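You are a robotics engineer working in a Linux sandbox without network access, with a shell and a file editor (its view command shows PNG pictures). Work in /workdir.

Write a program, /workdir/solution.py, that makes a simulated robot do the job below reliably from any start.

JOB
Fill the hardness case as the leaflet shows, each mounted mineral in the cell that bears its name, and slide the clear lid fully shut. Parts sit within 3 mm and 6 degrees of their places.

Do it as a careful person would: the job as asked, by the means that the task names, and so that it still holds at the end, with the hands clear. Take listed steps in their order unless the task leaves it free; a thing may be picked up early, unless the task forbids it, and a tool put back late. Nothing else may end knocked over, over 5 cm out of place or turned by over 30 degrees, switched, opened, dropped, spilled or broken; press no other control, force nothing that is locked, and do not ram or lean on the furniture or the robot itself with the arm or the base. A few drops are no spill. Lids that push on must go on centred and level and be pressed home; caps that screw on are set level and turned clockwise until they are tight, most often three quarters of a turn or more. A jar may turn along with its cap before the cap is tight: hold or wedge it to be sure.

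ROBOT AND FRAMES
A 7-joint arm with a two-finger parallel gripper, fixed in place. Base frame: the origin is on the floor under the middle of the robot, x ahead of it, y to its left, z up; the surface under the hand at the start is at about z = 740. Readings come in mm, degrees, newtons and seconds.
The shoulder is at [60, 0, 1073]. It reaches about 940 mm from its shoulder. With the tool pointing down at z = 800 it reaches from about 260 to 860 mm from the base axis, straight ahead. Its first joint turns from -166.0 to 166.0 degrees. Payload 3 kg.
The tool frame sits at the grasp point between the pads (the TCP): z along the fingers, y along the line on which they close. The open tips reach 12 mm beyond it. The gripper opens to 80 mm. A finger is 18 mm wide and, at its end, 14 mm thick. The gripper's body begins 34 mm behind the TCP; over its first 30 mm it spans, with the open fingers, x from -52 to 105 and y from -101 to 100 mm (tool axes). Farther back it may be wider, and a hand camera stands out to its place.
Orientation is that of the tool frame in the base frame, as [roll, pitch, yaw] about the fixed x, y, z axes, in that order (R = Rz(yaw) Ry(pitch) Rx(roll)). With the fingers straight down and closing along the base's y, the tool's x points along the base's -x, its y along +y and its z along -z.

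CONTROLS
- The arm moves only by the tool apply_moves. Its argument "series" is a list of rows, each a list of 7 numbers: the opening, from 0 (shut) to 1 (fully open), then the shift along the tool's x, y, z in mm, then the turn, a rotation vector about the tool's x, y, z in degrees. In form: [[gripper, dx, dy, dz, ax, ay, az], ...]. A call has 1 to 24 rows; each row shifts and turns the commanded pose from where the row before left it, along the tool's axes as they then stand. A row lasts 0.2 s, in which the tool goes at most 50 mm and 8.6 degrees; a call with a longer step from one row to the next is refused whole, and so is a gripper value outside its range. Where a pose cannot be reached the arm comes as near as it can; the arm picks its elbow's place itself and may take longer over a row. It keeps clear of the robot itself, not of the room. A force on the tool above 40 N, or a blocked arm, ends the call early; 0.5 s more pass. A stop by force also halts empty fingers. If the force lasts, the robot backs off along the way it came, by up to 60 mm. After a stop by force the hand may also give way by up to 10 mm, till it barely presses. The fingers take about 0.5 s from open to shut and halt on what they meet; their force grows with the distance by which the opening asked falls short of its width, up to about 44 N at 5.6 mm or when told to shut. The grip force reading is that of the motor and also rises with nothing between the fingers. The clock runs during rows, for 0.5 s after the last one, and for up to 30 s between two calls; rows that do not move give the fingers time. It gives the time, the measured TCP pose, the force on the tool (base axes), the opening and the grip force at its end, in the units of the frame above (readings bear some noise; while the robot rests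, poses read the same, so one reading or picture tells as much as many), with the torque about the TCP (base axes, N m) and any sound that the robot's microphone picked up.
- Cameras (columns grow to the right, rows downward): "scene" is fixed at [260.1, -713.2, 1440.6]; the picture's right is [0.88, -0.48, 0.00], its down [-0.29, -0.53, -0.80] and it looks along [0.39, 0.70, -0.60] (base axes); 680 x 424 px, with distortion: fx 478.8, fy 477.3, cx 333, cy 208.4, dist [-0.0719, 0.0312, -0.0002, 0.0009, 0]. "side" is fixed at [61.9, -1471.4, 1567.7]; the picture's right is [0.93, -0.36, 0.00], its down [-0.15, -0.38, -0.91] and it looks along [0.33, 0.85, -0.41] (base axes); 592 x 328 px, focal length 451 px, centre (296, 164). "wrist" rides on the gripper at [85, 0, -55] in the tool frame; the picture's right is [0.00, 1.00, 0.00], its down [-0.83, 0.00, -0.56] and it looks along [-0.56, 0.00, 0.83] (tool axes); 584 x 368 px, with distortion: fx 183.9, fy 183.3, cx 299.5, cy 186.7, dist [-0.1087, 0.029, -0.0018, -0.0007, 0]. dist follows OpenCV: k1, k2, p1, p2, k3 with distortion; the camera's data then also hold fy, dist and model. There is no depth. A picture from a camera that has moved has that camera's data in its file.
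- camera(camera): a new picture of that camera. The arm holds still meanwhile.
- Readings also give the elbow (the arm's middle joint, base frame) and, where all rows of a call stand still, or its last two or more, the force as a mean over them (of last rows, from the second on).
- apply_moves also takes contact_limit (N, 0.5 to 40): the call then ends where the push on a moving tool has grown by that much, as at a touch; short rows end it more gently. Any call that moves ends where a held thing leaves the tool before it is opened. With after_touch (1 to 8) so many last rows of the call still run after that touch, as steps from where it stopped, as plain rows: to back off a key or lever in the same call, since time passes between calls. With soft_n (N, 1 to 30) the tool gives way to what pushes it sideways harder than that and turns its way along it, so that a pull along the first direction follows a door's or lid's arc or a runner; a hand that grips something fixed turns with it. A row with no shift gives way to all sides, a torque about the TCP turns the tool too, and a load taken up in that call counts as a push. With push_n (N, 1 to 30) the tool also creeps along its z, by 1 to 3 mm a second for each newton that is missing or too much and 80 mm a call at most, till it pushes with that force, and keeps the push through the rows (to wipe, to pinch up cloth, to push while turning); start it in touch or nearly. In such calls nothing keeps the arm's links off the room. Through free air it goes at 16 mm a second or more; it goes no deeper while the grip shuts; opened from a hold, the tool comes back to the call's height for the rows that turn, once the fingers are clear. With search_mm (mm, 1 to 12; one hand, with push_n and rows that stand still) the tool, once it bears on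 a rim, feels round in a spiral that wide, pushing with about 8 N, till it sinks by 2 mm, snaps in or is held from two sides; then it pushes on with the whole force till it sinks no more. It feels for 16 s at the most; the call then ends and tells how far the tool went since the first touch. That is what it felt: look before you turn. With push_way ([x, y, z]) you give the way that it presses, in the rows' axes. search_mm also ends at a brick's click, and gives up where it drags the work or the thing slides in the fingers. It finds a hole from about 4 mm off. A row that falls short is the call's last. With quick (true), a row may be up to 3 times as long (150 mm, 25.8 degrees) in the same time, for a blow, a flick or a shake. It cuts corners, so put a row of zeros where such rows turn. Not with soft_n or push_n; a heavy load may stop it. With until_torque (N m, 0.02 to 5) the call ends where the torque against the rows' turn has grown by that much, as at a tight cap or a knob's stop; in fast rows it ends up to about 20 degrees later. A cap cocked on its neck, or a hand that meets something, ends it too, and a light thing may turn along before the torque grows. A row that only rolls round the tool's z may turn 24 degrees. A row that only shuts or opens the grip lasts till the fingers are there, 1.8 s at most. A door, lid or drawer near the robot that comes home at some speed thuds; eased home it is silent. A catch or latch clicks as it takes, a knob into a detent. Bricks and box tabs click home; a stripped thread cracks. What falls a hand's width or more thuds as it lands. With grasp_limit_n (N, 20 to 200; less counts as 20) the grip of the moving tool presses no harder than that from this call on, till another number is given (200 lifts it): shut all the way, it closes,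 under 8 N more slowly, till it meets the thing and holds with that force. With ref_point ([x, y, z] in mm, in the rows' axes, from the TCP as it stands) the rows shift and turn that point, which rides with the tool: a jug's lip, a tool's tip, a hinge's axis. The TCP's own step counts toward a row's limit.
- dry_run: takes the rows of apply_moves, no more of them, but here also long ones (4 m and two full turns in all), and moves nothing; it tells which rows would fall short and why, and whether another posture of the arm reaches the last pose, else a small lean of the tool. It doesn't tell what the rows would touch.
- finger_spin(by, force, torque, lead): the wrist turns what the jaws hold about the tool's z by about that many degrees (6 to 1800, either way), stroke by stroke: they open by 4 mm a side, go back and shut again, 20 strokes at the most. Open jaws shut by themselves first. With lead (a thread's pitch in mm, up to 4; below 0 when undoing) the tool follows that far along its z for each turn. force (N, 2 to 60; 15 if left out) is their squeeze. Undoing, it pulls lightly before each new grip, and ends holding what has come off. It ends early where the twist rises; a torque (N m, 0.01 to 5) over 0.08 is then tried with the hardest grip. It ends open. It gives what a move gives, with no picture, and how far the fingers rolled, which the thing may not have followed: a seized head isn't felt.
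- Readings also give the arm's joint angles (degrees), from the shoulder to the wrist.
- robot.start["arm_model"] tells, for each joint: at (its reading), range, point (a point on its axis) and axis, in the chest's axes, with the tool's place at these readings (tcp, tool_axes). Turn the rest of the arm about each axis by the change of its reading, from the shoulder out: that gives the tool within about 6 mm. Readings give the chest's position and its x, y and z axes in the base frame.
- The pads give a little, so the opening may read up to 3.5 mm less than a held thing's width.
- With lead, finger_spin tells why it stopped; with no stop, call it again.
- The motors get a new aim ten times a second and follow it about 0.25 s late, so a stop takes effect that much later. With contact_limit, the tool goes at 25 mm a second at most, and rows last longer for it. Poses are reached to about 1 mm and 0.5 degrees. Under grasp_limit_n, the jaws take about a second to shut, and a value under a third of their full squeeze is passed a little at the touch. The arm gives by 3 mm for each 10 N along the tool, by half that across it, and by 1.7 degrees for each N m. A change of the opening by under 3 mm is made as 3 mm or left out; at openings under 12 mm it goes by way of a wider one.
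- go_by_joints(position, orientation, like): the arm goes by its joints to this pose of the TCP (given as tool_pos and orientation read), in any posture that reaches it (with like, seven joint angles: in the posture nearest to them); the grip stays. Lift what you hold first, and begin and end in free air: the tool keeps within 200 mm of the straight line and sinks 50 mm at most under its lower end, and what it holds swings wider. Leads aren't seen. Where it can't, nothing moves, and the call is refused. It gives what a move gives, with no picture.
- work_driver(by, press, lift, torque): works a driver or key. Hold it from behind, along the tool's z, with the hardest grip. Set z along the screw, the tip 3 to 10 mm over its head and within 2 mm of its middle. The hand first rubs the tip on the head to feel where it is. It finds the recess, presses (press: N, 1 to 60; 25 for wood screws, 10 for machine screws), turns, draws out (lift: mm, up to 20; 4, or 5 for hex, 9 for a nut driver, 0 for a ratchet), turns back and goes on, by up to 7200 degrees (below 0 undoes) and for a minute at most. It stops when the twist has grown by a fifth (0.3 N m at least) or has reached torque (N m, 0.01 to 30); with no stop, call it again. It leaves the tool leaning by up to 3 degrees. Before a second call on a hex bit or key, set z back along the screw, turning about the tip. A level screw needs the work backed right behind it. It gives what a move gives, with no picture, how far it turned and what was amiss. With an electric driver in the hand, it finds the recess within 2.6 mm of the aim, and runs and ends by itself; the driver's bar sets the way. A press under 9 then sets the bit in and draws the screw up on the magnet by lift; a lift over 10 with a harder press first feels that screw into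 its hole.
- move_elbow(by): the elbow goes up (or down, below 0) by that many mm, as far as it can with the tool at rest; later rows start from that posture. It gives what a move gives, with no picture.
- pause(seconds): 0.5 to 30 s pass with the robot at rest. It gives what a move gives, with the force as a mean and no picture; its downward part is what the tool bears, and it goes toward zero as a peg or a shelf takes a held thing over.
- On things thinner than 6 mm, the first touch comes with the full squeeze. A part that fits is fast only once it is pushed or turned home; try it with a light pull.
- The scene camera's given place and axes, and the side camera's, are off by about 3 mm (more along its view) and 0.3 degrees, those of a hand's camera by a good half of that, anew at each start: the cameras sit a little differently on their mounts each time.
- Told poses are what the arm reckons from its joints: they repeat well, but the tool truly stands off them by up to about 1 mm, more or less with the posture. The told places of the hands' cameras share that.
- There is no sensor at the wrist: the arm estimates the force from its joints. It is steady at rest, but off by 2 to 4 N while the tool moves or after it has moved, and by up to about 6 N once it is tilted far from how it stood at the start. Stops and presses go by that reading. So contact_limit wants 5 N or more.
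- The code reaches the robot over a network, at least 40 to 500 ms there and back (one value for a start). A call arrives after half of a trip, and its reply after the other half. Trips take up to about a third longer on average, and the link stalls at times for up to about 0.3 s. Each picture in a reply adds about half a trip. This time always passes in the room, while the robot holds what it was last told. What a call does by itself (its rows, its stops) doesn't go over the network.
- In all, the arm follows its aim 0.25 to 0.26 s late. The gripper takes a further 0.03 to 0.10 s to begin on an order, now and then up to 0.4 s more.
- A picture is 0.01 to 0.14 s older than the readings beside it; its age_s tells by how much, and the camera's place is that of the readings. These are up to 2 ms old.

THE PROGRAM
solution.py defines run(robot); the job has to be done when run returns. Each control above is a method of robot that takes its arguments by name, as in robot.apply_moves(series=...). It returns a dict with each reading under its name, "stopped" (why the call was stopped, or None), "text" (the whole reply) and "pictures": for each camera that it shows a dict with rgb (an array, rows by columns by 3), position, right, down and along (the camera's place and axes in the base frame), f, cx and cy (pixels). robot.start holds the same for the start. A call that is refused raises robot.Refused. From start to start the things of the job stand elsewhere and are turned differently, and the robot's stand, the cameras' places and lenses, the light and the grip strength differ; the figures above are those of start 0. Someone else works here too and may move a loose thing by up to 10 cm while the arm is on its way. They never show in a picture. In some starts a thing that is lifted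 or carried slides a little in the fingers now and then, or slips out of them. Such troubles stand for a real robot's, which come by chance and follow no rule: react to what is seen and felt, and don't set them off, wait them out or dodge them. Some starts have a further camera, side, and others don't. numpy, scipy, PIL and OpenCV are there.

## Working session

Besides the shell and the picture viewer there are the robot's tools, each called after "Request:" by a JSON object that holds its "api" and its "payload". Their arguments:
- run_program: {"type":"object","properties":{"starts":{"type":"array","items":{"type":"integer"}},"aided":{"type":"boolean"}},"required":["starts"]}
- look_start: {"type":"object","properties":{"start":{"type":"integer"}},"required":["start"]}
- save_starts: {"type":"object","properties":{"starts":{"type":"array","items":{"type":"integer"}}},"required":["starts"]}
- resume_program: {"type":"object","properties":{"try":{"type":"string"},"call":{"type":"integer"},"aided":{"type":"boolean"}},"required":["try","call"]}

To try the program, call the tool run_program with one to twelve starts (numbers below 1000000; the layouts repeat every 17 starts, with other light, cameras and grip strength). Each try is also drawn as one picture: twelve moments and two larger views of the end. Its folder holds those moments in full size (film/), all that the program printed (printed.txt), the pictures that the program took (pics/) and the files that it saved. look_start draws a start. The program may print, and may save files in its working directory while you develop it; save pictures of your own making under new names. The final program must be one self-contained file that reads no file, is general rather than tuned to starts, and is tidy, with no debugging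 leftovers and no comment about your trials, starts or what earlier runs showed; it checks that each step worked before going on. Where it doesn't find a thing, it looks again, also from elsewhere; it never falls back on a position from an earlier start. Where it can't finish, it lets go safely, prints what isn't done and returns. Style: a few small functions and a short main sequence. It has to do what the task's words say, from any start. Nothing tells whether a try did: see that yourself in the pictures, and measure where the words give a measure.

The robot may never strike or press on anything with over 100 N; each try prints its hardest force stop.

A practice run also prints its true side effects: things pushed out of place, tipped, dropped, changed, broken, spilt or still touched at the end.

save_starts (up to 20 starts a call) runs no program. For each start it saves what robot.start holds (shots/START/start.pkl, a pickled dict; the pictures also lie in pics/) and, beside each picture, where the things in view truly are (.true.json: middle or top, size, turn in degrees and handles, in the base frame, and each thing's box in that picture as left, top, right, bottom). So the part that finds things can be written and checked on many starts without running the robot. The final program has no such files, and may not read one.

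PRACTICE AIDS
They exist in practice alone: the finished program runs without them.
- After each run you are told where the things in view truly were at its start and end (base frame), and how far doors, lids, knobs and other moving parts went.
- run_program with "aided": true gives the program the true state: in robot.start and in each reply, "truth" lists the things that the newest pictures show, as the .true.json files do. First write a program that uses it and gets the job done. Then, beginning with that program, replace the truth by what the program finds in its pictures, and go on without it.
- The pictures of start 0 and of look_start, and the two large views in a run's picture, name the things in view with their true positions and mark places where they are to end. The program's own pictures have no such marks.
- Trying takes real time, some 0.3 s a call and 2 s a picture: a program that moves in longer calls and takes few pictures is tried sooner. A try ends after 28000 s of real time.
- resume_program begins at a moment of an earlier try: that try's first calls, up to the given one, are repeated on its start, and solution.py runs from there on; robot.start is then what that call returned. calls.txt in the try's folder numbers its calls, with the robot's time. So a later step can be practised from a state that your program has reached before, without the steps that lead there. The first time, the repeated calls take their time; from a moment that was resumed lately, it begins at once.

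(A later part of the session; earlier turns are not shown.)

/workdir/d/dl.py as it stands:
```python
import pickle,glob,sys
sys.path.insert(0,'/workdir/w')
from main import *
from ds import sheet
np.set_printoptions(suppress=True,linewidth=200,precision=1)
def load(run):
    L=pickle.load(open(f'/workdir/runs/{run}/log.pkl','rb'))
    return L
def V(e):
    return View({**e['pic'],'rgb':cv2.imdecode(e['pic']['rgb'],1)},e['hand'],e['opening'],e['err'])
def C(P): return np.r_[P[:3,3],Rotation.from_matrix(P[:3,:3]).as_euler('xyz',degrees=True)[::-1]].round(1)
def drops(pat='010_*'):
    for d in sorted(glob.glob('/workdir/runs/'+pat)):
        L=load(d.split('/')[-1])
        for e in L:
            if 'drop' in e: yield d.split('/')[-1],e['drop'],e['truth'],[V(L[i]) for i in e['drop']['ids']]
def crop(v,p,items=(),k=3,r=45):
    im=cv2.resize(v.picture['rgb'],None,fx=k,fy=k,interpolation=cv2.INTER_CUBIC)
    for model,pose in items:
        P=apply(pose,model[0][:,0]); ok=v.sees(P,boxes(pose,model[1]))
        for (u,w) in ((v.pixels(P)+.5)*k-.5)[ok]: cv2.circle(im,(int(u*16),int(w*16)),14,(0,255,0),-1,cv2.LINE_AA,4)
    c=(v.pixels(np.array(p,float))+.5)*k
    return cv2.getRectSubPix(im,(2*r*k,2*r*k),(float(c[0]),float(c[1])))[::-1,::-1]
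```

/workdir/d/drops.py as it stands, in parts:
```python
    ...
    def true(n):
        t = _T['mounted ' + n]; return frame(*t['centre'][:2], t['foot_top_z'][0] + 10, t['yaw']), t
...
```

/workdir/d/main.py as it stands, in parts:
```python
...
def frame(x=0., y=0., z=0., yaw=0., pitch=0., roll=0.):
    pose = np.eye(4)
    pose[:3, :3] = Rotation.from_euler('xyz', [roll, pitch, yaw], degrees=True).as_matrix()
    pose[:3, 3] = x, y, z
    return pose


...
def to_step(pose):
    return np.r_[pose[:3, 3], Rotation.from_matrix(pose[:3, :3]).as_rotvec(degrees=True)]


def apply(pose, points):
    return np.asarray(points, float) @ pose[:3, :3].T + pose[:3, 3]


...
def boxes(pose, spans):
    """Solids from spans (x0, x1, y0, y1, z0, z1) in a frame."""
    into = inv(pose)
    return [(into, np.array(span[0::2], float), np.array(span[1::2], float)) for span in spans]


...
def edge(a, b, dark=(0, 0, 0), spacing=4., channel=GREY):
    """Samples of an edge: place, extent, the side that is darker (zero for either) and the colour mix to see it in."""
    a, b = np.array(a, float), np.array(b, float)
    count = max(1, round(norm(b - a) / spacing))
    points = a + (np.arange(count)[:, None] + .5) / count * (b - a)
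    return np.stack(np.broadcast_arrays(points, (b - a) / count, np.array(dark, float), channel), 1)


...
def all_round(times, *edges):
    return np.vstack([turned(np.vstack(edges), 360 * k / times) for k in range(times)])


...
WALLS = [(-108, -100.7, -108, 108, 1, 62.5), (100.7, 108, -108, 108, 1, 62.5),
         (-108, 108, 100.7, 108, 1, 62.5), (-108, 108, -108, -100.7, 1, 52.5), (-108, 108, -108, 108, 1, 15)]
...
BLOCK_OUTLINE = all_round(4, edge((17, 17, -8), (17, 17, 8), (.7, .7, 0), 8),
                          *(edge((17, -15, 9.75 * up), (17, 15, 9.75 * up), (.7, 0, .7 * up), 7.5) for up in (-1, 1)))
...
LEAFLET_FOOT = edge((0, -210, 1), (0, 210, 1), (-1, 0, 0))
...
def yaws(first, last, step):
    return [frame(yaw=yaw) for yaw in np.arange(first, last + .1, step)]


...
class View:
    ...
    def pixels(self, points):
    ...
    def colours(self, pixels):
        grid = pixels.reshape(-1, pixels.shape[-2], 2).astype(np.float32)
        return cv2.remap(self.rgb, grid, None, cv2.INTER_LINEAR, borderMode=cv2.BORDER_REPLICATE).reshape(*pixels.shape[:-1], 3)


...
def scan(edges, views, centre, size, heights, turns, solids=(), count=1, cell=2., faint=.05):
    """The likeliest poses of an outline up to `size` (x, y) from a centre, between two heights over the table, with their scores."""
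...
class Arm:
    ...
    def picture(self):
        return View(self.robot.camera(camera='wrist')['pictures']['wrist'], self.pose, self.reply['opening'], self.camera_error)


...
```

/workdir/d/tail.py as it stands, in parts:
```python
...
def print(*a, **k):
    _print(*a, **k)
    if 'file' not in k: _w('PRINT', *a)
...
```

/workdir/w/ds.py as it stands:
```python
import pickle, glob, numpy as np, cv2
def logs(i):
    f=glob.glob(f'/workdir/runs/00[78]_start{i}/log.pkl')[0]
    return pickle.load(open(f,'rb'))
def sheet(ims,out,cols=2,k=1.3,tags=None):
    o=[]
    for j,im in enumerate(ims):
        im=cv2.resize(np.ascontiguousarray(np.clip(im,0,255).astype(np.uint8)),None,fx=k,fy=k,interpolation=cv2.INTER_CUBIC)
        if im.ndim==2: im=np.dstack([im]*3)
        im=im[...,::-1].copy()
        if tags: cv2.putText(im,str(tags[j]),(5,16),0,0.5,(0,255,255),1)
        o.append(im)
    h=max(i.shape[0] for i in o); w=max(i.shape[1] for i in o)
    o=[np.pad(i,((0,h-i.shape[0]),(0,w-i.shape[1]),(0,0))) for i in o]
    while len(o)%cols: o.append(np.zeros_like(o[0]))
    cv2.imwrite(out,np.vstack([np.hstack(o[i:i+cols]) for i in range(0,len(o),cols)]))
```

```bash
cd /workdir/d && sed -n 308,578p main.py
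```

```text
    falls = shading(views, grid, edges[0, 3], solids, faint)
    top, which = np.full((nz, nx, ny), -1, np.float32), np.zeros((nz, nx, ny), int)
    for k, (darks, offsets) in enumerate(zip(samples[:, :, 1], steps - low)):
        shown = np.clip(1.2 * darks[:, 2] + .7, 0, 1)
        darks, group = np.unique((darks * shown[:, None] / shown.sum()).round(6), axis=0, return_inverse=True)
        score = np.zeros_like(top)
        for n in np.flatnonzero(darks.any(1)):
            flux = np.tensordot(darks[n].astype(np.float32), falls, 1)
            for i, j, h in offsets[group.ravel() == n]:
                score += flux[h:h + nz, i:i + nx, j:j + ny]
        which[score > top] = k
        np.maximum(top, score, out=top)
    found, gap = [], int(20 / cell)
    for _ in range(count):
        h, i, j = np.unravel_index(top.argmax(), top.shape)
        found.append((frame(*corner + cell * np.array([i, j, h])) @ turns[which[h, i, j]], top[h, i, j]))
        top[:, max(i - gap, 0):i + gap, max(j - gap, 0):j + gap] = -1
    return found


def log_colours(points, views, solids):
    return np.vstack([np.zeros((0, 3))] + [np.log(view.colours(view.pixels(points)) + 5)[view.sees(points, solids)] for view in views])


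def inspect(pose, views, solids):
    """The share of a block's faces that looks plain white, and the mineral on it by its colour (None if unclear)."""
    own, plain, white = boxes(pose, BLOCK_BODY), [], None
    for normal, points in sorted(BLOCK_FACES, key=lambda face: pose[2, :3] @ face[0]):
        facing = [view for view in views if apply(inv(pose), view.pose[:3, 3]) @ normal > .3 * apart(view.pose, pose)]
        colours = log_colours(apply(pose, points), facing, own + solids)
        if len(colours) > 3:
            white = np.median(colours, 0)
            plain += list((abs(colours - white).max(1) < .17) & (np.ptp(white) < .45))
    stone = log_colours(apply(pose, STONE), views, own[:1] + solids)
    if not plain or len(stone) < 20:
        return np.mean(plain or [0]), None
    red, green, blue = np.median(stone, 0) - white
    misses = {name: norm((np.array([red - green, blue - green, green]) - tint) * [1, 1, .35]) for name, tint in TINTS.items()}
    name = min(misses, key=misses.get)
    return np.mean(plain), name if misses[name] < .2 + .25 * norm(TINTS[name][:2]) else None


def bevel_evidence(view, lid, corner):
    """Weighted evidence, and its weight, that the long side of the bevel at a corner of the pane runs along its x."""
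    x, y = np.mgrid[-15:5:.25, -15:5:.25]
    patch = apply(lid, np.stack([corner[0] * (103.75 + x), corner[1] * (103.75 + y), 0 * x - .5], -1))
    if not view.sees(patch[::10, ::10]).all():
        return 0., 0.
    pixels = view.pixels(patch)
    scale = abs(np.linalg.det([pixels[-1, 40] - pixels[0, 40], pixels[40, -1] - pixels[40, 0]])) ** .5 / 20
    shape = cv2.GaussianBlur(((x < 0) & (y < 0) & (x / 6.6 + y / 3.3 < -1)) * 1., (0, 0), 4 * max(.5, 1.2 / scale))
    mean = (shape + shape.T) / 2
    dx, dy = np.gradient(mean)
    terms = np.stack([mean, shape - mean, 0 * x + 1, x, y, dx, dy, np.gradient(dx)[0], np.gradient(dy)[1]], -1).reshape(-1, 9)
    gains, rest = np.linalg.lstsq(terms, view.colours(pixels).reshape(-1, 3) @ np.c_[GREY, GREEN / 2], rcond=None)[:2]
    weight = gains[0] / (rest + 1e-6) * len(terms) / inv(terms.T @ terms)[1, 1] * scale ** 2 / 128
    return weight @ gains[1], weight @ gains[0]


def calibrate(views, cases):
    """The camera's error on its mount that makes several sightings of the case agree, the case, and the worst miss."""
    marks = list(itertools.product((-70, 70), (-70, 70), (16, 50)))

    def misses(values):
        error, case = from_step(values[:6]), frame(*values[6:])
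        gaps = [apply(view.told @ error @ inv(view.pose) @ seen, marks) - apply(case, marks) for view, seen in zip(views, cases)]
        return np.r_[np.ravel(gaps), values[:3] * .5, values[3:6] * 4, (values[8] - TABLE) * 1.6]

    result = least_squares(misses, np.r_[np.zeros(6), cases[0][:3, 3], heading(cases[0])])
    return from_step(result.x[:6]), frame(*result.x[6:]), abs(result.fun[:-7]).max()


# ---------------------------------------------------------------- the arm

def coordinates(hand):
    """Place, yaw, pitch and roll, with the yaw counted within the wrist's range."""
    roll, pitch, yaw = Rotation.from_matrix(hand[:3, :3]).as_euler('xyz', degrees=True)
    return np.r_[hand[:3, 3], bearing(hand) + (yaw - bearing(hand) + 135) % 360 - 135, pitch, roll]


def stretch(hand):
    """The distance from the shoulder to the wrist."""
    flange = apply(hand, (0, 0, 207)) - SHOULDER
    along = flange @ hand[:3, 2]
    return np.hypot(norm(flange - along * hand[:3, 2]) - 88, along)


def twist(hand):
    """How far the wrist is turned from the middle of its range."""
    return abs(coordinates(hand)[3] - bearing(hand) - 45)


def reachable(hand):
    return stretch(hand) < 703 and twist(hand) < 150


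class Arm:
    def __init__(self, robot):
        self.robot, self.reply = robot, robot.start
        self.aim, self.opening, self.camera_error = self.pose, 80, np.eye(4)

    @property
    def pose(self):
        return frame(*self.reply['tool_pos'], *self.reply['orientation'][::-1]) @ FLIP

    def holds(self, width):
        return self.opening == 0 and abs(self.reply['opening'] - width) < 3

    def move(self, goal, step=40, **options):
        """Goes straight to a pose, `step` mm a row, and tells whether it got there."""
        start, end = coordinates(self.aim), coordinates(goal)
        count = int(max(norm(end[:3] - start[:3]) / step, abs(end - start)[3:].sum() / 8)) + 1
        path = [frame(*point) @ FLIP for point in np.linspace(start, end, count + 1)] + [goal @ FLIP]
        rows = [[self.opening / 80, *to_step(inv(a) @ b).tolist()] for a, b in zip(path, path[1:])]
        for first in range(0, len(rows), 24):
            self.reply = self.robot.apply_moves(series=rows[first:first + 24], **options)
            if self.reply['stopped']:
                break
        miss = to_step(inv(goal) @ self.pose)
        arrived = not self.reply['stopped'] and norm(miss) < 4
        self.aim = goal @ from_step(.3 * miss) if arrived else self.pose
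        return arrived

    def go(self, goal, step=40):
        """A move through free air, which has to arrive."""
        arrived = self.move(goal, step) or not self.reply['stopped'] and self.move(goal, step)
        check(arrived, self.reply['stopped'] or 'a pose is out of reach')

    def rise(self):
        if self.aim[2, 3] < TRAVEL - 3:
            self.go(raised(self.aim, TRAVEL), 15)

    def travel(self, goal):
        """Goes up, then over everything to a pose, or to above it if it is low."""
        self.rise()
        self.go(raised(goal, TRAVEL), 25 if self.opening == 0 else 45)

    def grip(self, opening):
        self.opening = opening
        self.reply = self.robot.apply_moves(series=[[opening / 80, 0, 0, 0, 0, 0, 0]])

    def release(self, opening):
        self.grip(opening)
        self.move(self.aim @ frame(z=18), 6)
        self.rise()

    def picture(self):
        return View(self.robot.camera(camera='wrist')['pictures']['wrist'], self.pose, self.reply['opening'], self.camera_error)


# ---------------------------------------------------------------- what is where

class Scene:
    def __init__(self, arm):
        self.arm = arm
        self.case = self.board = self.leaflet = None
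        self.loose, self.seated = {}, set()
        self.carried = None

    def cell(self, name):
        return self.case @ frame(*CELLS[name])

    def mounts(self, but=None):
        poses = {**self.loose, **{name: self.cell(name) for name in self.seated}}
        return [box for name, pose in poses.items() if name != but for box in boxes(pose, MOUNT_ROOM)]

    def solids(self, but=None):
        """What may hide a thing from the camera."""
        return self.mounts(but) + ([] if self.case is None else boxes(self.case, WALLS))

    def obstacles(self, but=None):
        """What the hand must keep off."""
        solids = self.solids(but) + boxes(frame(z=TABLE), [(0, 2000, -2000, 2000, -100, 0)])
        if self.board is not None:
            solids += boxes(self.board, [(-130, 130, -125, 125, 0, 11)])
            solids += boxes(self.leaflet @ frame(pitch=34), [(0, 80, -250, 250, 0, 330)])
        return solids

    def look(self, place, turn, back, height, pitch=0):
        """A picture from `back` mm short of a place and `height` over the table, or from as near there as is safe."""
        hand = frame(*place[:2, 3], TABLE + height, bearing(place) + turn) @ frame(-back, pitch=pitch) @ frame(*-EYE)
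        while stretch(hand) > 695 or clearance(apply(hand, hand_skin(80)), self.obstacles()) < 12:
            hand[:3, 3] += .02 * (SHOULDER - hand[:3, 3])
        self.arm.travel(hand)
        return self.arm.picture()

    def track_case(self, views, solids=()):
        case, support = fit(CASE, self.case, views, (5, 5, 1, .3, .3, 3), self.mounts() + list(solids))
        if support > .5:
            self.case = frame(*case[:3, 3], heading(case))
        return support > .5

    def find_case(self):
        places = [(frame(650, y), 380) for y in (0, -200, 200)]
        for place, height in places if self.case is None else [(self.case, 260)] + places:
            view = self.look(place, 0, 120, height, 15)
            for guess, _ in scan(LABELS, [view], place, (260, 320), TABLE, np.arange(-45, 46, 3), count=5):
                case, support = fit(CASE, guess, [view], (5, 5, 3, 1, 1, 3))
                if support > .45:
                    self.case = case
                    if self.track_case([self.look(case, 0, 60, 185, 10)]):
                        return
        raise Setback('the case is not in sight')

    def calibrate(self):
        views = [self.look(self.case, turn, back, 175, pitch) for turn, back, pitch in ((-70, 75, 0), (0, 75, 0), (0, 40, 20), (70, 75, 0))]
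        cases, supports = zip(*(fit(CASE, self.case, [view], (6, 6, 4, 1, 1, 3)) for view in views))
        error, case, miss = calibrate(views, cases)
        check(min(supports) > .5 and miss < 1.5, 'the views of the case disagree')
        self.arm.camera_error, self.case = error, case

    def find_board(self):
        """Finds the board beside the case, and the leaflet behind them."""
        beside = self.case @ frame(30, 250)
        views = [self.look(place, 0, 140, 280, 15) for place in (self.case, beside)]
        solids = self.solids()
        guess, _ = scan(BOARD[0], views, beside, (320, 320), TABLE, np.arange(-30, 31, 2), solids)[0]
        board, support = fit(BOARD, guess, views, (3, 3, .1, .1, .1, 2), solids)
        check(support > .35, 'the board is not in sight')
        foot = scan(LEAFLET_FOOT, views, self.case @ frame(270), (160, 500), TABLE, np.arange(-15, 16, 1.5), solids, cell=3)
        self.board, self.leaflet = board, foot[0][0]

    def survey(self, place, size, height):
        """Looks all round a place and notes the mounts that stand there."""
        views = [self.look(place, turn, .45 * height, height, 12) for turn in (-75, 0, 75, 150)]
        solids, found = boxes(self.case, WALLS), {}
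        for z in (TABLE + 10, TABLE + 19):
            for guess, score in scan(BLOCK_TOP, views, place, (size, size), z, np.arange(0, 90, 7.5), solids, 14, 1.5):
                near = sorted(views, key=lambda view: apart(view.pose, guess))[:3]
                pose, support = fit(MOUNT, guess, near, (3, 3, 5, 5, 5, 5), solids) if score > .2 else (guess, 0)
                name = identify(pose, near, solids) if support > .4 else None
                if name and name not in self.seated and support > found.get(name, (None, 0))[1]:
                    found[name] = pose, support
        self.loose.update({name: pose for name, (pose, _) in found.items()})

    def find_mount(self, name, last_seen):
        """Looks for a mount where it was last seen, then farther and farther afield."""
        self.loose.pop(name, None)
        self.seated.discard(name)
        wider = [self.board @ frame(x, y) for x, y in ((0, 0), (-130, 130), (60, 150), (-130, -130))]
        for place, size, height in [(last_seen, 150, 190)] + [(place, 260, 230) for place in wider + [self.case]]:
            self.survey(place, size, height)
            if name in self.loose:
                return
        raise Setback(f'the {name} is not in sight')

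    def is_seated(self, name, views):
        """Whether the views show the mount level on the floor of its cell."""
        pose, support = fit(MOUNT, self.cell(name), views, (3, 3, 5, 10, 10, 4), self.solids(name))
        off = abs(to_step(inv(self.cell(name)) @ pose))
        return support > .4 and (off < (2, 2, 1.8, 4, 4, 4)).all() and identify(pose, views, self.solids(name)) == name


# ---------------------------------------------------------------- the mounts

def choose(options, obstacles):
    """Of (cost, hand pose) pairs, the cheapest that is in reach and has room, with that room in mm."""
    skin, chosen = hand_skin(BLOCK_OPENING), (np.inf, None, -np.inf)
    for cost, hand in sorted(options, key=lambda option: option[0]):
        if cost > chosen[0]:
            break
        if reachable(hand) and reachable(raised(hand, TRAVEL)):
            room = clearance(apply(hand, skin), obstacles)
            cost += 12 * max(0, 3 - room) + 200 * max(0, .5 - room)
            if cost < chosen[0]:
                chosen = cost, hand, room
    return chosen[1:]


def plan_grip(scene, name):
    """The hand's pose for gripping two sides of a mount's block, as nearly from its top as can be."""
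```

```bash
cd /workdir/d && sed -n 292,310p main.py; ls /workdir /workdir/runs /workdir/runs/009_start0 | head -80
```

```text
        fall /= ndimage.uniform_filter(rgb.mean(-1), (5, 5, 1)) + 20
        coarse = grid[::3, ::3, ::3]
        weight = view.sees(coarse, solids) * (300 / norm(coarse - view.pose[:3, 3], axis=-1)) ** 4
        weight = np.kron(weight, np.ones((3, 3, 3)))[tuple(map(slice, grid.shape[:3]))]
        falls, weights = falls + fall / (norm(fall, axis=0) + faint) * weight, weights + weight
    return np.moveaxis(falls / weights, 3, 1).astype(np.float32)


def scan(edges, views, centre, size, heights, turns, solids=(), count=1, cell=2., faint=.05):
    """The likeliest poses of an outline up to `size` (x, y) from a centre, between two heights over the table, with their scores."""
    samples = np.array([apply(turn, edges[:, [0, 2]]) for turn in turns])
    steps = np.rint(samples[:, :, 0] / cell).astype(int)
    low, high = steps.min((0, 1)) - 1, steps.max((0, 1)) + 1
    corner = np.r_[centre[:2, 3] - size, TABLE + heights[0]]
    nx, ny, nz = shape = (np.r_[2 * np.array(size), np.diff(heights)] / cell + 1).astype(int)
    grid = corner + cell * np.moveaxis(np.mgrid[tuple(map(slice, low, shape + high))], 0, -1)
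    falls = shading(views, grid, edges[0, 3], solids, faint)
    top, which = np.full((nz, nx, ny), -1, np.float32), np.zeros((nz, nx, ny), int)
    for k, (darks, offsets) in enumerate(zip(samples[:, :, 1], steps - low)):
/workdir:
d
pics
runs
shots
solution.py
start0
w

/workdir/runs:
002_start0
003_start17
004_start0
005_start0
006_start0
006_start17
007_start0
007_start1
007_start2
007_start3
007_start4
007_start5
008_start10
008_start11
008_start12
008_start13
008_start14
008_start15
008_start16
008_start6
008_start7
008_start8
008_start9
009_start0
009_start1
010_start10
010_start3
010_start4
010_start5
010_start6
010_start7
010_start8
010_start9

/workdir/runs/009_start0:
calls.txt
dev.txt
film
film.png
log.pkl
pics
printed.txt
solution.py
```

View /workdir/start0/pics/000_scene.png

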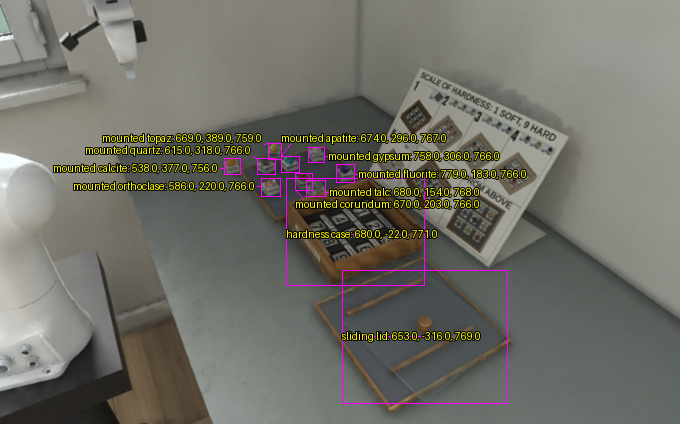

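```bash
cd /workdir/d && python - <<'E'
s=open('main.py').read()
s=s.replace("grid = pixels.reshape(-1, pixels.shape[-2], 2).astype(np.float32)","grid = pixels.reshape(len(pixels), -1, 2).astype(np.float32)")
open('main.py','w').write(s)
E
(python s6.py 0 > /tmp/a0 2>&1 & python s6.py 1 > /tmp/a1 2>&1; wait); cat /tmp/a0 /tmp/a1
```

```text
_start0 [(0.69, [-2.0, -0.0, 1.0]), (0.59, [-62.0, -1.0, 1.0]), (0.54, [54.0, 1.0, 1.0])] 1.3 [(0.61, [-2.0, 1.0, 0.0]), (0.35, [-2.0, -21.0, 0.0])] 2.4 [(0.45, [-92.0, -13.0, -0.0])]
     8 [0.57, 0.55, 0.54, 0.51, 0.5, 0.47, 0.44, 0.43] [0.35, 0.35, 0.34, 0.33, 0.32, 0.32] 1.5
start10 [(0.66, [-1.0, -3.0, 1.0]), (0.5, [-0.0, 21.0, 1.0]), (0.48, [57.0, -3.0, 1.0])] 1.5 [(0.48, [-1.0, -3.0, -1.0]), (0.28, [-0.0, -33.0, 1.0])] 2.4 [(0.53, [-92.0, -14.0, 0.0])]
     8 [0.55, 0.53, 0.51, 0.49, 0.46, 0.44, 0.44, 0.39] [0.36, 0.35, 0.32, 0.32, 0.32, 0.31] 1.5
_start4 [(0.7, [-2.0, 0.0, -1.0]), (0.5, [-2.0, 22.0, -1.0]), (0.48, [-2.0, -22.0, -1.0])] 1.5 [(0.59, [-2.0, -2.0, 0.0]), (0.34, [-2.0, -42.0, 0.0])] 2.6 [(0.33, [-96.0, 137.0, 2.0])]
     9 [0.56, 0.55, 0.51, 0.48, 0.47, 0.46, 0.46, 0.38, 0.36] [0.33, 0.32, 0.32, 0.31, 0.3] 1.6
_start6 [(0.67, [2.0, 1.0, -2.0]), (0.61, [-56.0, 1.0, -2.0]), (0.48, [2.0, 25.0, -2.0])] 1.2 [(0.65, [-1.0, 0.0, 0.0]), (0.34, [-1.0, -32.0, 0.0])] 2.7 [(0.32, [-123.0, 429.0, -5.0])]
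     8 [0.56, 0.55, 0.55, 0.53, 0.48, 0.46, 0.46, 0.32] [0.31, 0.3, 0.3, 0.28, 0.28, 0.27] 1.5
_start8 [(0.69, [-0.0, 2.0, -1.0]), (0.51, [-1.0, 26.0, -1.0]), (0.51, [56.0, 2.0, -1.0])] 1.3 [(0.65, [-1.0, 1.0, 0.0]), (0.36, [-1.0, -29.0, 0.0])] 2.7 [(0.48, [-90.0, 4.0, -2.0])]
     8 [0.57, 0.52, 0.51, 0.51, 0.47, 0.34, 0.31, 0.29] [0.35, 0.33, 0.32, 0.31, 0.3, 0.29] 1.4
0 true sup [0.63 0.64 0.69] plain [0.68 0.8  0.89] prod [0.43 0.53 0.54] tilt [2.19 3.82 4.48] z 0.3 0.44 id 1.0 0.0 false sup [0.46 0.48 0.53] [0.31 0.36 0.45]
1 true sup [0.63 0.64 0.69] plain [0.68 0.79 0.89] prod [0.43 0.54 0.54] tilt [2.16 3.39 3.64] z 0.38 0.47 id 1.0 0.0 false sup [0.56 0.56 0.61] [0.31 0.37 0.47]
_start1 [(0.78, [-0.0, 3.0, -1.0]), (0.56, [-0.0, 27.0, -1.0]), (0.54, [-1.0, -29.0, -1.0])] 1.4 [(0.57, [-2.0, 1.0, 0.0]), (0.29, [-2.0, -35.0, 0.0])] 2.5 [(0.52, [-92.0, -4.0, 0.0])]
     9 [0.54, 0.52, 0.52, 0.51, 0.46, 0.45, 0.44, 0.42, 0.37] [0.35, 0.35, 0.34, 0.32, 0.32] 1.5
_start3 [(0.69, [-1.0, 1.0, 0.0]), (0.5, [-1.0, 21.0, 0.0]), (0.48, [-1.0, -23.0, 0.0])] 1.4 [(0.59, [-1.0, 1.0, 0.0]), (0.35, [-1.0, -31.0, 0.0])] 2.5 [(0.28, [-138.0, 290.0, 2.0])]
     8 [0.55, 0.5, 0.48, 0.46, 0.45, 0.45, 0.44, 0.35] [0.37, 0.35, 0.34, 0.34, 0.34, 0.32] 1.6
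_start5 [(0.67, [-1.0, 1.0, 1.0]), (0.5, [55.0, -0.0, 1.0]), (0.48, [-1.0, 21.0, 1.0])] 1.6 [(0.6, [-1.0, 0.0, 0.0]), (0.35, [-1.0, -36.0, 0.0])] 2.7 [(0.55, [-92.0, -12.0, -0.0])]
     8 [0.58, 0.56, 0.52, 0.51, 0.47, 0.46, 0.45, 0.44] [0.32, 0.31, 0.3, 0.3, 0.3, 0.29] 1.4
_start7 [(0.77, [1.0, -4.0, -0.0]), (0.56, [1.0, 20.0, -0.0]), (0.54, [2.0, -28.0, -0.0])] 1.2 [(0.49, [1.0, -1.0, 0.0]), (0.25, [1.0, 25.0, 0.0])] 2.5 [(0.49, [-90.0, -16.0, 1.0])]
     7 [0.58, 0.56, 0.55, 0.54, 0.49, 0.41, 0.36] [0.38, 0.36, 0.35, 0.34, 0.33, 0.32, 0.32] 1.2
_start9 [(0.68, [1.0, 1.0, -1.0]), (0.5, [1.0, 25.0, -1.0]), (0.49, [1.0, -33.0, -1.0])] 1.5 [(0.54, [-1.0, 0.0, 0.0]), (0.29, [-1.0, 30.0, 0.0])] 3.1 [(0.51, [-91.0, -8.0, -0.0])]
     8 [0.56, 0.54, 0.54, 0.48, 0.47, 0.44, 0.44, 0.43] [0.38, 0.32, 0.31, 0.31, 0.31, 0.31] 1.6
0 true sup [0.62 0.63 0.68] plain [0.58 0.6  0.91] prod [0.38 0.38 0.39] tilt [2.09 4.02 4.73] z 0.27 0.39 id 1.0 0.0 false sup [0.48 0.48 0.5 ] [0.38 0.42 0.42]
1 true sup [0.63 0.64 0.68] plain [0.58 0.6  0.91] prod [0.38 0.38 0.4 ] tilt [2.09 4.01 4.89] z 0.34 0.42 id 1.0 0.0 false sup [0.55 0.55 0.57] [0.4  0.45 0.49]
```

```bash
cd /workdir/d && ls ../shots | head -40 | tr '\n' ' '; python - <<'E'
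from dl import *
import json
for s in range(17):
    T={}
    for f in glob.glob(f'/workdir/shots/{s}/**/*.true.json',recursive=True):
        j=json.load(open(f))
        for t in (j if isinstance(j,list) else j.get('things',j)): T[t['name']]=t
    c=T['hardness case']; case=frame(*c['centre'][:2],740,c['yaw']+90)
    out=[s,C(case)[[0,1,3]]]
    for n in ('mineral board','hardness case leaflet','sliding lid'):
        if n in T:
            t=T[n]; out.append(C(inv(case)@frame(*t['centre'][:2],740,t['yaw']+90))[[0,1,3]])
        else: out.append(None)
    print(*out)
print(T.keys()); print(T['hardness case leaflet'] if 'hardness case leaflet' in T else None)
E
```

```text
0 1 10 11 12 13 14 15 16 2 3 4 5 6 7 8 9 0 [680. -22.  -1.] None None [ -21.9 -294.4  100. ]
1 [562.  19.  -5.] None None [ -29.1 -355.9  109. ]
2 [751. -28.   2.] None None [ -51.2 -378.4   98. ]
3 [629.  17.   0.] None None [ -78. -302. -161.]
4 [614.   6.   1.] [ 20.8 273.7  -1. ] None [ -38.9 -340.4  122. ]
5 [667. -37.  -1.] [  8.3 267.2   1. ] None [   1. -341. -116.]
6 [710.  19.  -4.] None None [-121.7 -338.3 -141. ]
7 [559. -80.   6.] [110.4 236.8  -6. ] None [  96.8 -380.2  -81. ]
8 [648. -80.  -2.] [-27.1 259.2   2. ] None [ -64.6 -328.5  -64. ]
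9 [661.  15.   4.] None None [ -40.2 -317.  -136. ]
10 [673. -87.   2.] [ 15.2 263.6  -3. ] None [ -14.9 -340.7  116. ]
11 [ 646. -135.   -2.] None None [ -40.4 -304.6 -110. ]
12 [655. -39.  -5.] [-48.3 265.8   5. ] None [ -43.4 -376.2   52. ]
13 [700. -37.   7.] None None [-110.5 -334.   113. ]
14 [694. -78.   4.] None None [ -82.7 -379.2  -11. ]
15 [669.  14.   3.] [ 24.9 265.1  -3. ] None [ -56.2 -365.6  -37. ]
16 [660. -29.  -2.] None None [ -59.5 -360.3   86. ]
dict_keys(['hardness case', 'mounted talc', 'mounted gypsum', 'mounted calcite', 'mounted fluorite', 'mounted apatite', 'mounted orthoclase', 'mounted quartz', 'mounted topaz', 'mounted corundum', 'sliding lid', 'lid board'])
None
```

```bash
cd /workdir/d && python - <<'E'
from dl import *
ims=[]
for d in sorted(glob.glob('/workdir/runs/009*')+glob.glob('/workdir/runs/010*')):
    L=load(d.split('/')[-1]); T={}
    for e in L: T.update(e['truth']) if e is L[11] else None
    c=T['hardness case']; case=frame(*c['centre'][:2],740,c['yaw']+90); b=T['mineral board']; lf=T.get('hardness case leaflet')
    print(d[-7:],C(case)[[0,1,3]],'board',C(frame(*b['centre'][:2],740,b['yaw']+90))[[0,1,3]],'leaf',lf and (C(frame(*lf['centre'][:2],740,lf['yaw']+90))[[0,1,3]],lf['size']), 'far',max(m['centre'][0] for n,m in T.items() if n[:7]=='mounted'))
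    if d[-1] in '346': ims+=[V(L[6]).picture['rgb'][::-1,::-1],V(L[7]).picture['rgb'][::-1,::-1]]
im=np.vstack([np.hstack(ims[i:i+2]) for i in (0,2,4)])
cv2.imwrite('/workdir/pics/lf.png',im[...,::-1])
E
```

```text
_start0 [680. -22.  -1.] board [680. 230.   0.] leaf (array([955., -29.,   5.]), [420.0, 193.0, 265.0]) far 779.0
_start1 [562.  19.  -5.] board [630. 280.   0.] leaf (array([909., 148.,   4.]), [420.0, 193.0, 265.0]) far 772.0
start10 [673. -87.   2.] board [679. 177.  -1.] leaf (array([960., -86.,  -5.]), [420.0, 193.0, 265.0]) far 778.0
_start3 [629.  17.   0.] board [630. 280.   0.] leaf (array([894.,  14.,  -2.]), [420.0, 193.0, 265.0]) far 767.0
_start4 [614.   6.   1.] board [630. 280.   0.] leaf (array([874., 130.,   0.]), [420.0, 193.0, 265.0]) far 764.0
_start5 [667. -37.  -1.] board [680. 230.   0.] leaf (array([963., -61.,   6.]), [420.0, 193.0, 265.0]) far 764.0
_start6 [710.  19.  -4.] board [680. 280.   0.] leaf (array([957., -81.,   2.]), [420.0, 193.0, 265.0]) far 766.0
_start7 [559. -80.   6.] board [644. 167.   0.] leaf (array([919., -72.,   1.]), [420.0, 193.0, 265.0]) far 749.0
_start8 [648. -80.  -2.] board [630. 180.   0.] leaf (array([ 923., -137.,    0.]), [420.0, 193.0, 265.0]) far 766.0
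_start9 [661.  15.   4.] board [680. 280.   0.] leaf (array([978.,  43.,   2.]), [420.0, 193.0, 265.0]) far 777.0
```

View /workdir/pics/lf.png

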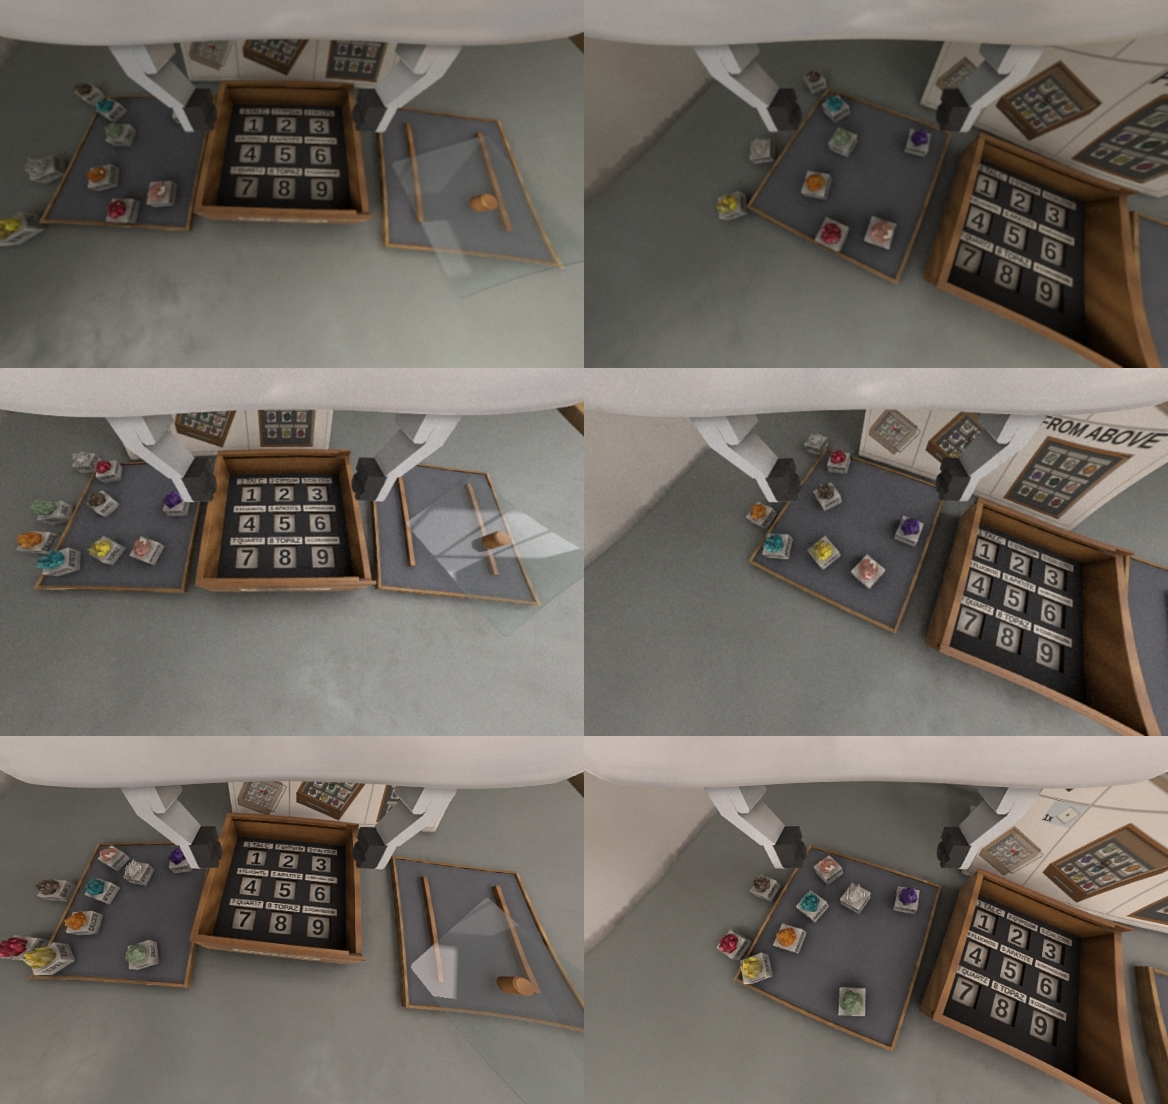

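```bash
cd /workdir/d && cat > s7.py <<'E'
from dl import *; import time
part=int(sys.argv[1])
TOP=all_round(4,edge((17,-15,9.5),(17,15,9.5),(1,0,0),5))
TOP2=all_round(4,edge((17,-15,9.5),(17,15,9.5),(.7,0,.7),5))
for d in sorted(glob.glob('/workdir/runs/009*')+glob.glob('/workdir/runs/010*'))[part::2]:
    L=load(d.split('/')[-1]); T=L[11]['truth']; c=T['hardness case']; case=frame(*c['centre'][:2],740,c['yaw']+90); b=T['mineral board']; board=frame(*b['centre'][:2],740,b['yaw']+90)
    sol=boxes(case,WALLS); lf=T['hardness case leaflet']
    f=lambda r,T:[(round(float(s),2),to_step(inv(T)@P)[[0,1,5]].round().tolist()) for P,s in r]
    err=L[7]['err']
    def VV(i): return V({**L[i],'err':err})
    print(d[-7:],*[f(scan(LEAFLET_FOOT,[VV(i) for i in ids],case@frame(220),(100,180),(0,0),yaws(-12,12,1.5),sol,cell=3),frame(*lf['centre'][:2],740,lf['yaw']+90)) for ids in ((6,7),(2,3,4,5),(2,5,6,7),(6,7,8,9,10,11))])
    vs=[V(e) for e in L[8:12]]
    ms={n[8:]:m for n,m in T.items() if n[:7]=='mounted'}
    for nm,E,cell in (('out3',BLOCK_OUTLINE,3),('out2',BLOCK_OUTLINE,2),('top3',TOP,3),('top2',TOP,2),('topb2',TOP2,2)):
        t0=time.time(); r=scan(E,vs,board,(260,260),(8,22),yaws(0,80,10),sol,40,cell); t1=time.time()
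        rk=[]
        for n,m in ms.items():
            k=[i for i,(P,s) in enumerate(r) if norm(P[:2,3]-m['centre'][:2])<7]
            rk.append((k[0],n[:3],round(float(r[k[0]][1]),2)) if k else (99,n[:3],0))
        print('    ',nm,sorted(rk)[-3:],round(t1-t0,1))
E
(python s7.py 0 > /tmp/a0 2>&1 & python s7.py 1 > /tmp/a1 2>&1; wait); cat /tmp/a0 /tmp/a1
```

```text
_start0 [(0.46, [-93.0, -4.0, -0.0])] [(0.29, [-77.0, -32.0, -0.0])] [(0.48, [-93.0, -4.0, -0.0])] [(0.6, [-93.0, -7.0, -0.0])]
     out3 [(6, 'flu', 0.42), (7, 'qua', 0.41), (16, 'cal', 0.29)] 1.1
     out2 [(6, 'top', 0.44), (7, 'apa', 0.44), (15, 'cal', 0.28)] 4.3
     top3 [(6, 'flu', 0.58), (7, 'qua', 0.52), (13, 'cal', 0.45)] 0.4
     top2 [(8, 'top', 0.58), (10, 'apa', 0.55), (12, 'cal', 0.48)] 1.5
     topb2 [(10, 'top', 0.43), (11, 'apa', 0.42), (15, 'cal', 0.32)] 1.7
start10 [(0.52, [-92.0, -4.0, 0.0])] [(0.48, [-90.0, 11.0, 0.0])] [(0.53, [-90.0, 2.0, 0.0])] [(0.55, [-91.0, -16.0, 0.0])]
     out3 [(6, 'flu', 0.44), (7, 'apa', 0.38), (99, 'qua', 0)] 1.0
     out2 [(6, 'gyp', 0.41), (7, 'apa', 0.41), (99, 'qua', 0)] 4.2
     top3 [(6, 'flu', 0.56), (7, 'apa', 0.51), (99, 'qua', 0)] 0.5
     top2 [(7, 'apa', 0.56), (9, 'tal', 0.54), (19, 'qua', 0.34)] 1.5
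     topb2 [(9, 'tal', 0.41), (11, 'apa', 0.4), (99, 'qua', 0)] 1.6
_start4 [(0.32, [-89.0, 9.0, 2.0])] [(0.26, [-92.0, 60.0, 2.0])] [(0.33, [-89.0, -24.0, 2.0])] [(0.62, [-95.0, 6.0, 0.0])]
     out3 [(6, 'qua', 0.46), (7, 'cor', 0.36), (8, 'tal', 0.36)] 1.1
     out2 [(6, 'gyp', 0.41), (7, 'cor', 0.4), (8, 'tal', 0.37)] 3.5
     top3 [(6, 'qua', 0.59), (7, 'tal', 0.47), (10, 'cor', 0.45)] 0.4
     top2 [(7, 'flu', 0.52), (8, 'tal', 0.5), (9, 'qua', 0.5)] 1.5
     topb2 [(8, 'cor', 0.38), (9, 'tal', 0.37), (13, 'qua', 0.35)] 1.3
_start6 [(0.24, [-118.0, 266.0, -0.0])] [(0.26, [-91.0, -74.0, 1.0])] [(0.26, [-74.0, -3.0, -6.0])] [(0.3, [-95.0, -5.0, -0.0])]
     out3 [(6, 'apa', 0.44), (7, 'cor', 0.32), (28, 'qua', 0.23)] 1.1
     out2 [(6, 'apa', 0.47), (7, 'cor', 0.37), (17, 'qua', 0.25)] 3.9
     top3 [(6, 'apa', 0.57), (9, 'cor', 0.45), (15, 'qua', 0.36)] 0.7
     top2 [(6, 'ort', 0.63), (10, 'cor', 0.54), (21, 'qua', 0.31)] 1.7
     topb2 [(8, 'apa', 0.49), (12, 'cor', 0.35), (38, 'qua', 0.2)] 1.4
_start8 [(0.46, [-92.0, -11.0, 0.0])] [(0.34, [-92.0, -11.0, 0.0])] [(0.47, [-92.0, -8.0, 0.0])] [(0.58, [-92.0, -5.0, 0.0])]
     out3 [(9, 'qua', 0.31), (12, 'top', 0.29), (99, 'apa', 0)] 1.2
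     out2 [(9, 'qua', 0.29), (14, 'top', 0.26), (99, 'apa', 0)] 3.9
     top3 [(7, 'top', 0.47), (8, 'flu', 0.45), (15, 'apa', 0.35)] 0.5
     top2 [(10, 'flu', 0.46), (14, 'qua', 0.39), (16, 'apa', 0.36)] 1.5
     topb2 [(14, 'flu', 0.3), (23, 'qua', 0.25), (99, 'apa', 0)] 1.8
_start1 [(0.52, [-93.0, 5.0, 0.0])] [(0.37, [-89.0, 8.0, 0.0])] [(0.52, [-90.0, -4.0, 0.0])] [(0.62, [-96.0, 6.0, 0.0])]
     out3 [(6, 'qua', 0.43), (7, 'apa', 0.42), (8, 'tal', 0.37)] 1.1
     out2 [(6, 'apa', 0.47), (7, 'gyp', 0.44), (9, 'tal', 0.34)] 3.6
     top3 [(6, 'qua', 0.54), (7, 'tal', 0.49), (9, 'apa', 0.46)] 0.6
     top2 [(6, 'qua', 0.63), (7, 'apa', 0.58), (13, 'tal', 0.43)] 1.7
     topb2 [(6, 'apa', 0.47), (7, 'qua', 0.46), (26, 'tal', 0.27)] 1.4
_start3 [(0.35, [-91.0, -0.0, 2.0])] [(0.26, [-133.0, 178.0, 0.0])] [(0.38, [-90.0, 45.0, 0.0])] [(0.49, [-91.0, -0.0, 2.0])]
     out3 [(6, 'cor', 0.42), (8, 'top', 0.35), (99, 'qua', 0)] 1.0
     out2 [(6, 'gyp', 0.41), (8, 'top', 0.32), (32, 'qua', 0.22)] 4.0
     top3 [(6, 'apa', 0.53), (8, 'top', 0.47), (99, 'qua', 0)] 0.9
     top2 [(8, 'tal', 0.5), (11, 'top', 0.48), (99, 'qua', 0)] 1.6
     topb2 [(11, 'cor', 0.39), (14, 'top', 0.34), (99, 'qua', 0)] 1.5
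_start5 [(0.51, [-91.0, -9.0, -0.0])] [(0.47, [-89.0, -25.0, -0.0])] [(0.53, [-90.0, -6.0, -0.0])] [(0.59, [-93.0, -6.0, -0.0])]
     out3 [(6, 'gyp', 0.44), (7, 'cal', 0.44), (29, 'apa', 0.25)] 1.1
     out2 [(6, 'qua', 0.44), (7, 'gyp', 0.4), (14, 'apa', 0.27)] 3.1
     top3 [(6, 'qua', 0.58), (7, 'flu', 0.53), (10, 'apa', 0.4)] 0.5
     top2 [(6, 'qua', 0.55), (7, 'gyp', 0.54), (14, 'apa', 0.41)] 1.9
     topb2 [(6, 'qua', 0.43), (10, 'gyp', 0.38), (24, 'apa', 0.25)] 1.7
_start7 [(0.49, [-91.0, -4.0, 1.0])] [(0.39, [-85.0, -8.0, 1.0])] [(0.48, [-86.0, -20.0, 1.0])] [(0.58, [-91.0, -1.0, 1.0])]
     out3 [(7, 'cor', 0.36), (19, 'qua', 0.28), (99, 'apa', 0)] 1.0
     out2 [(6, 'qua', 0.35), (12, 'cor', 0.32), (99, 'apa', 0)] 3.7
     top3 [(6, 'cor', 0.51), (13, 'qua', 0.45), (99, 'apa', 0)] 0.9
     top2 [(7, 'qua', 0.53), (9, 'cor', 0.5), (29, 'apa', 0.32)] 1.4
     topb2 [(12, 'cor', 0.35), (15, 'qua', 0.33), (99, 'apa', 0)] 1.7
_start9 [(0.5, [-90.0, -10.0, -0.0])] [(0.41, [-89.0, 17.0, -0.0])] [(0.52, [-90.0, -10.0, -0.0])] [(0.54, [-93.0, -0.0, -0.0])]
     out3 [(6, 'qua', 0.43), (7, 'apa', 0.43), (19, 'tal', 0.27)] 1.0
     out2 [(6, 'gyp', 0.43), (7, 'qua', 0.42), (18, 'tal', 0.26)] 4.3
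     top3 [(6, 'flu', 0.58), (7, 'qua', 0.52), (13, 'tal', 0.4)] 0.6
     top2 [(6, 'cor', 0.59), (8, 'qua', 0.51), (18, 'tal', 0.36)] 1.5
     topb2 [(7, 'cor', 0.44), (11, 'qua', 0.37), (25, 'tal', 0.24)] 1.4
```

```bash
cd /workdir/d && python - <<'E'
from dl import *
for d in sorted(glob.glob('/workdir/runs/009*')+glob.glob('/workdir/runs/010*')):
    L=load(d.split('/')[-1]); T=L[11]['truth']
    b=T['mineral board']; B=frame(*b['centre'][:2],740,b['yaw']+90)
    print(d[-7:],' '.join('%s(%d,%d)'%(n[8:11],*apply(inv(B),m['centre'])[:2]) for n,m in T.items() if n[:7]=='mounted'))
    if d[-1]=='7':
        vs=[V(e) for e in L[8:12]]
        print([C(inv(B)@v.pose)[:3] for v in vs])
        ims=[v.picture['rgb'][::-1,::-1] for v in vs]
        cv2.imwrite('/workdir/pics/sv.png',np.vstack([np.hstack(ims[:2]),np.hstack(ims[2:])])[...,::-1])
E
```

```text
_start0 tal(0,-76) gyp(78,76) cal(-142,147) flu(99,-47) apa(-6,66) ort(-94,-10) qua(-65,88) top(-11,159) cor(-10,-27)
_start1 tal(142,151) gyp(-89,147) cal(-56,1) flu(78,-76) apa(94,89) ort(-32,-85) qua(102,15) top(-96,88) cor(26,-56)
start10 tal(98,26) gyp(62,163) cal(-103,-11) flu(100,-79) apa(33,93) ort(-77,-75) qua(-139,158) top(-34,82) cor(-20,-4)
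_start3 tal(28,35) gyp(-39,159) cal(-54,37) flu(78,-76) apa(85,79) ort(-78,-76) qua(137,157) top(-138,148) cor(-107,-18)
_start4 tal(10,158) gyp(134,149) cal(-51,154) flu(17,-88) apa(-88,88) ort(-68,-56) qua(23,59) top(-68,16) cor(99,77)
_start5 tal(-6,89) gyp(54,158) cal(-102,21) flu(84,-57) apa(-112,148) ort(-74,-86) qua(61,20) top(-97,76) cor(20,-85)
_start6 tal(-88,-52) gyp(53,0) cal(-42,67) flu(78,-76) apa(17,58) ort(86,63) qua(21,156) top(-100,94) cor(-84,153)
_start7 tal(-13,-73) gyp(52,99) cal(-78,-1) flu(105,3) apa(-150,166) ort(-78,-77) qua(-157,-16) top(-7,4) cor(-36,170)
[array([-50.1,  89.3, 229.5]), array([-99.9, -27.2, 229. ]), array([  -0.5, -104. ,  229.9]), array([100.2, -28.5, 229.5])]
_start8 tal(71,-88) gyp(26,155) cal(-78,0) flu(54,53) apa(136,148) ort(-100,-78) qua(81,158) top(-122,156) cor(-72,56)
_start9 tal(-126,157) gyp(15,152) cal(-78,0) flu(78,-76) apa(-23,95) ort(-78,-76) qua(97,56) top(-99,85) cor(-3,31)
```

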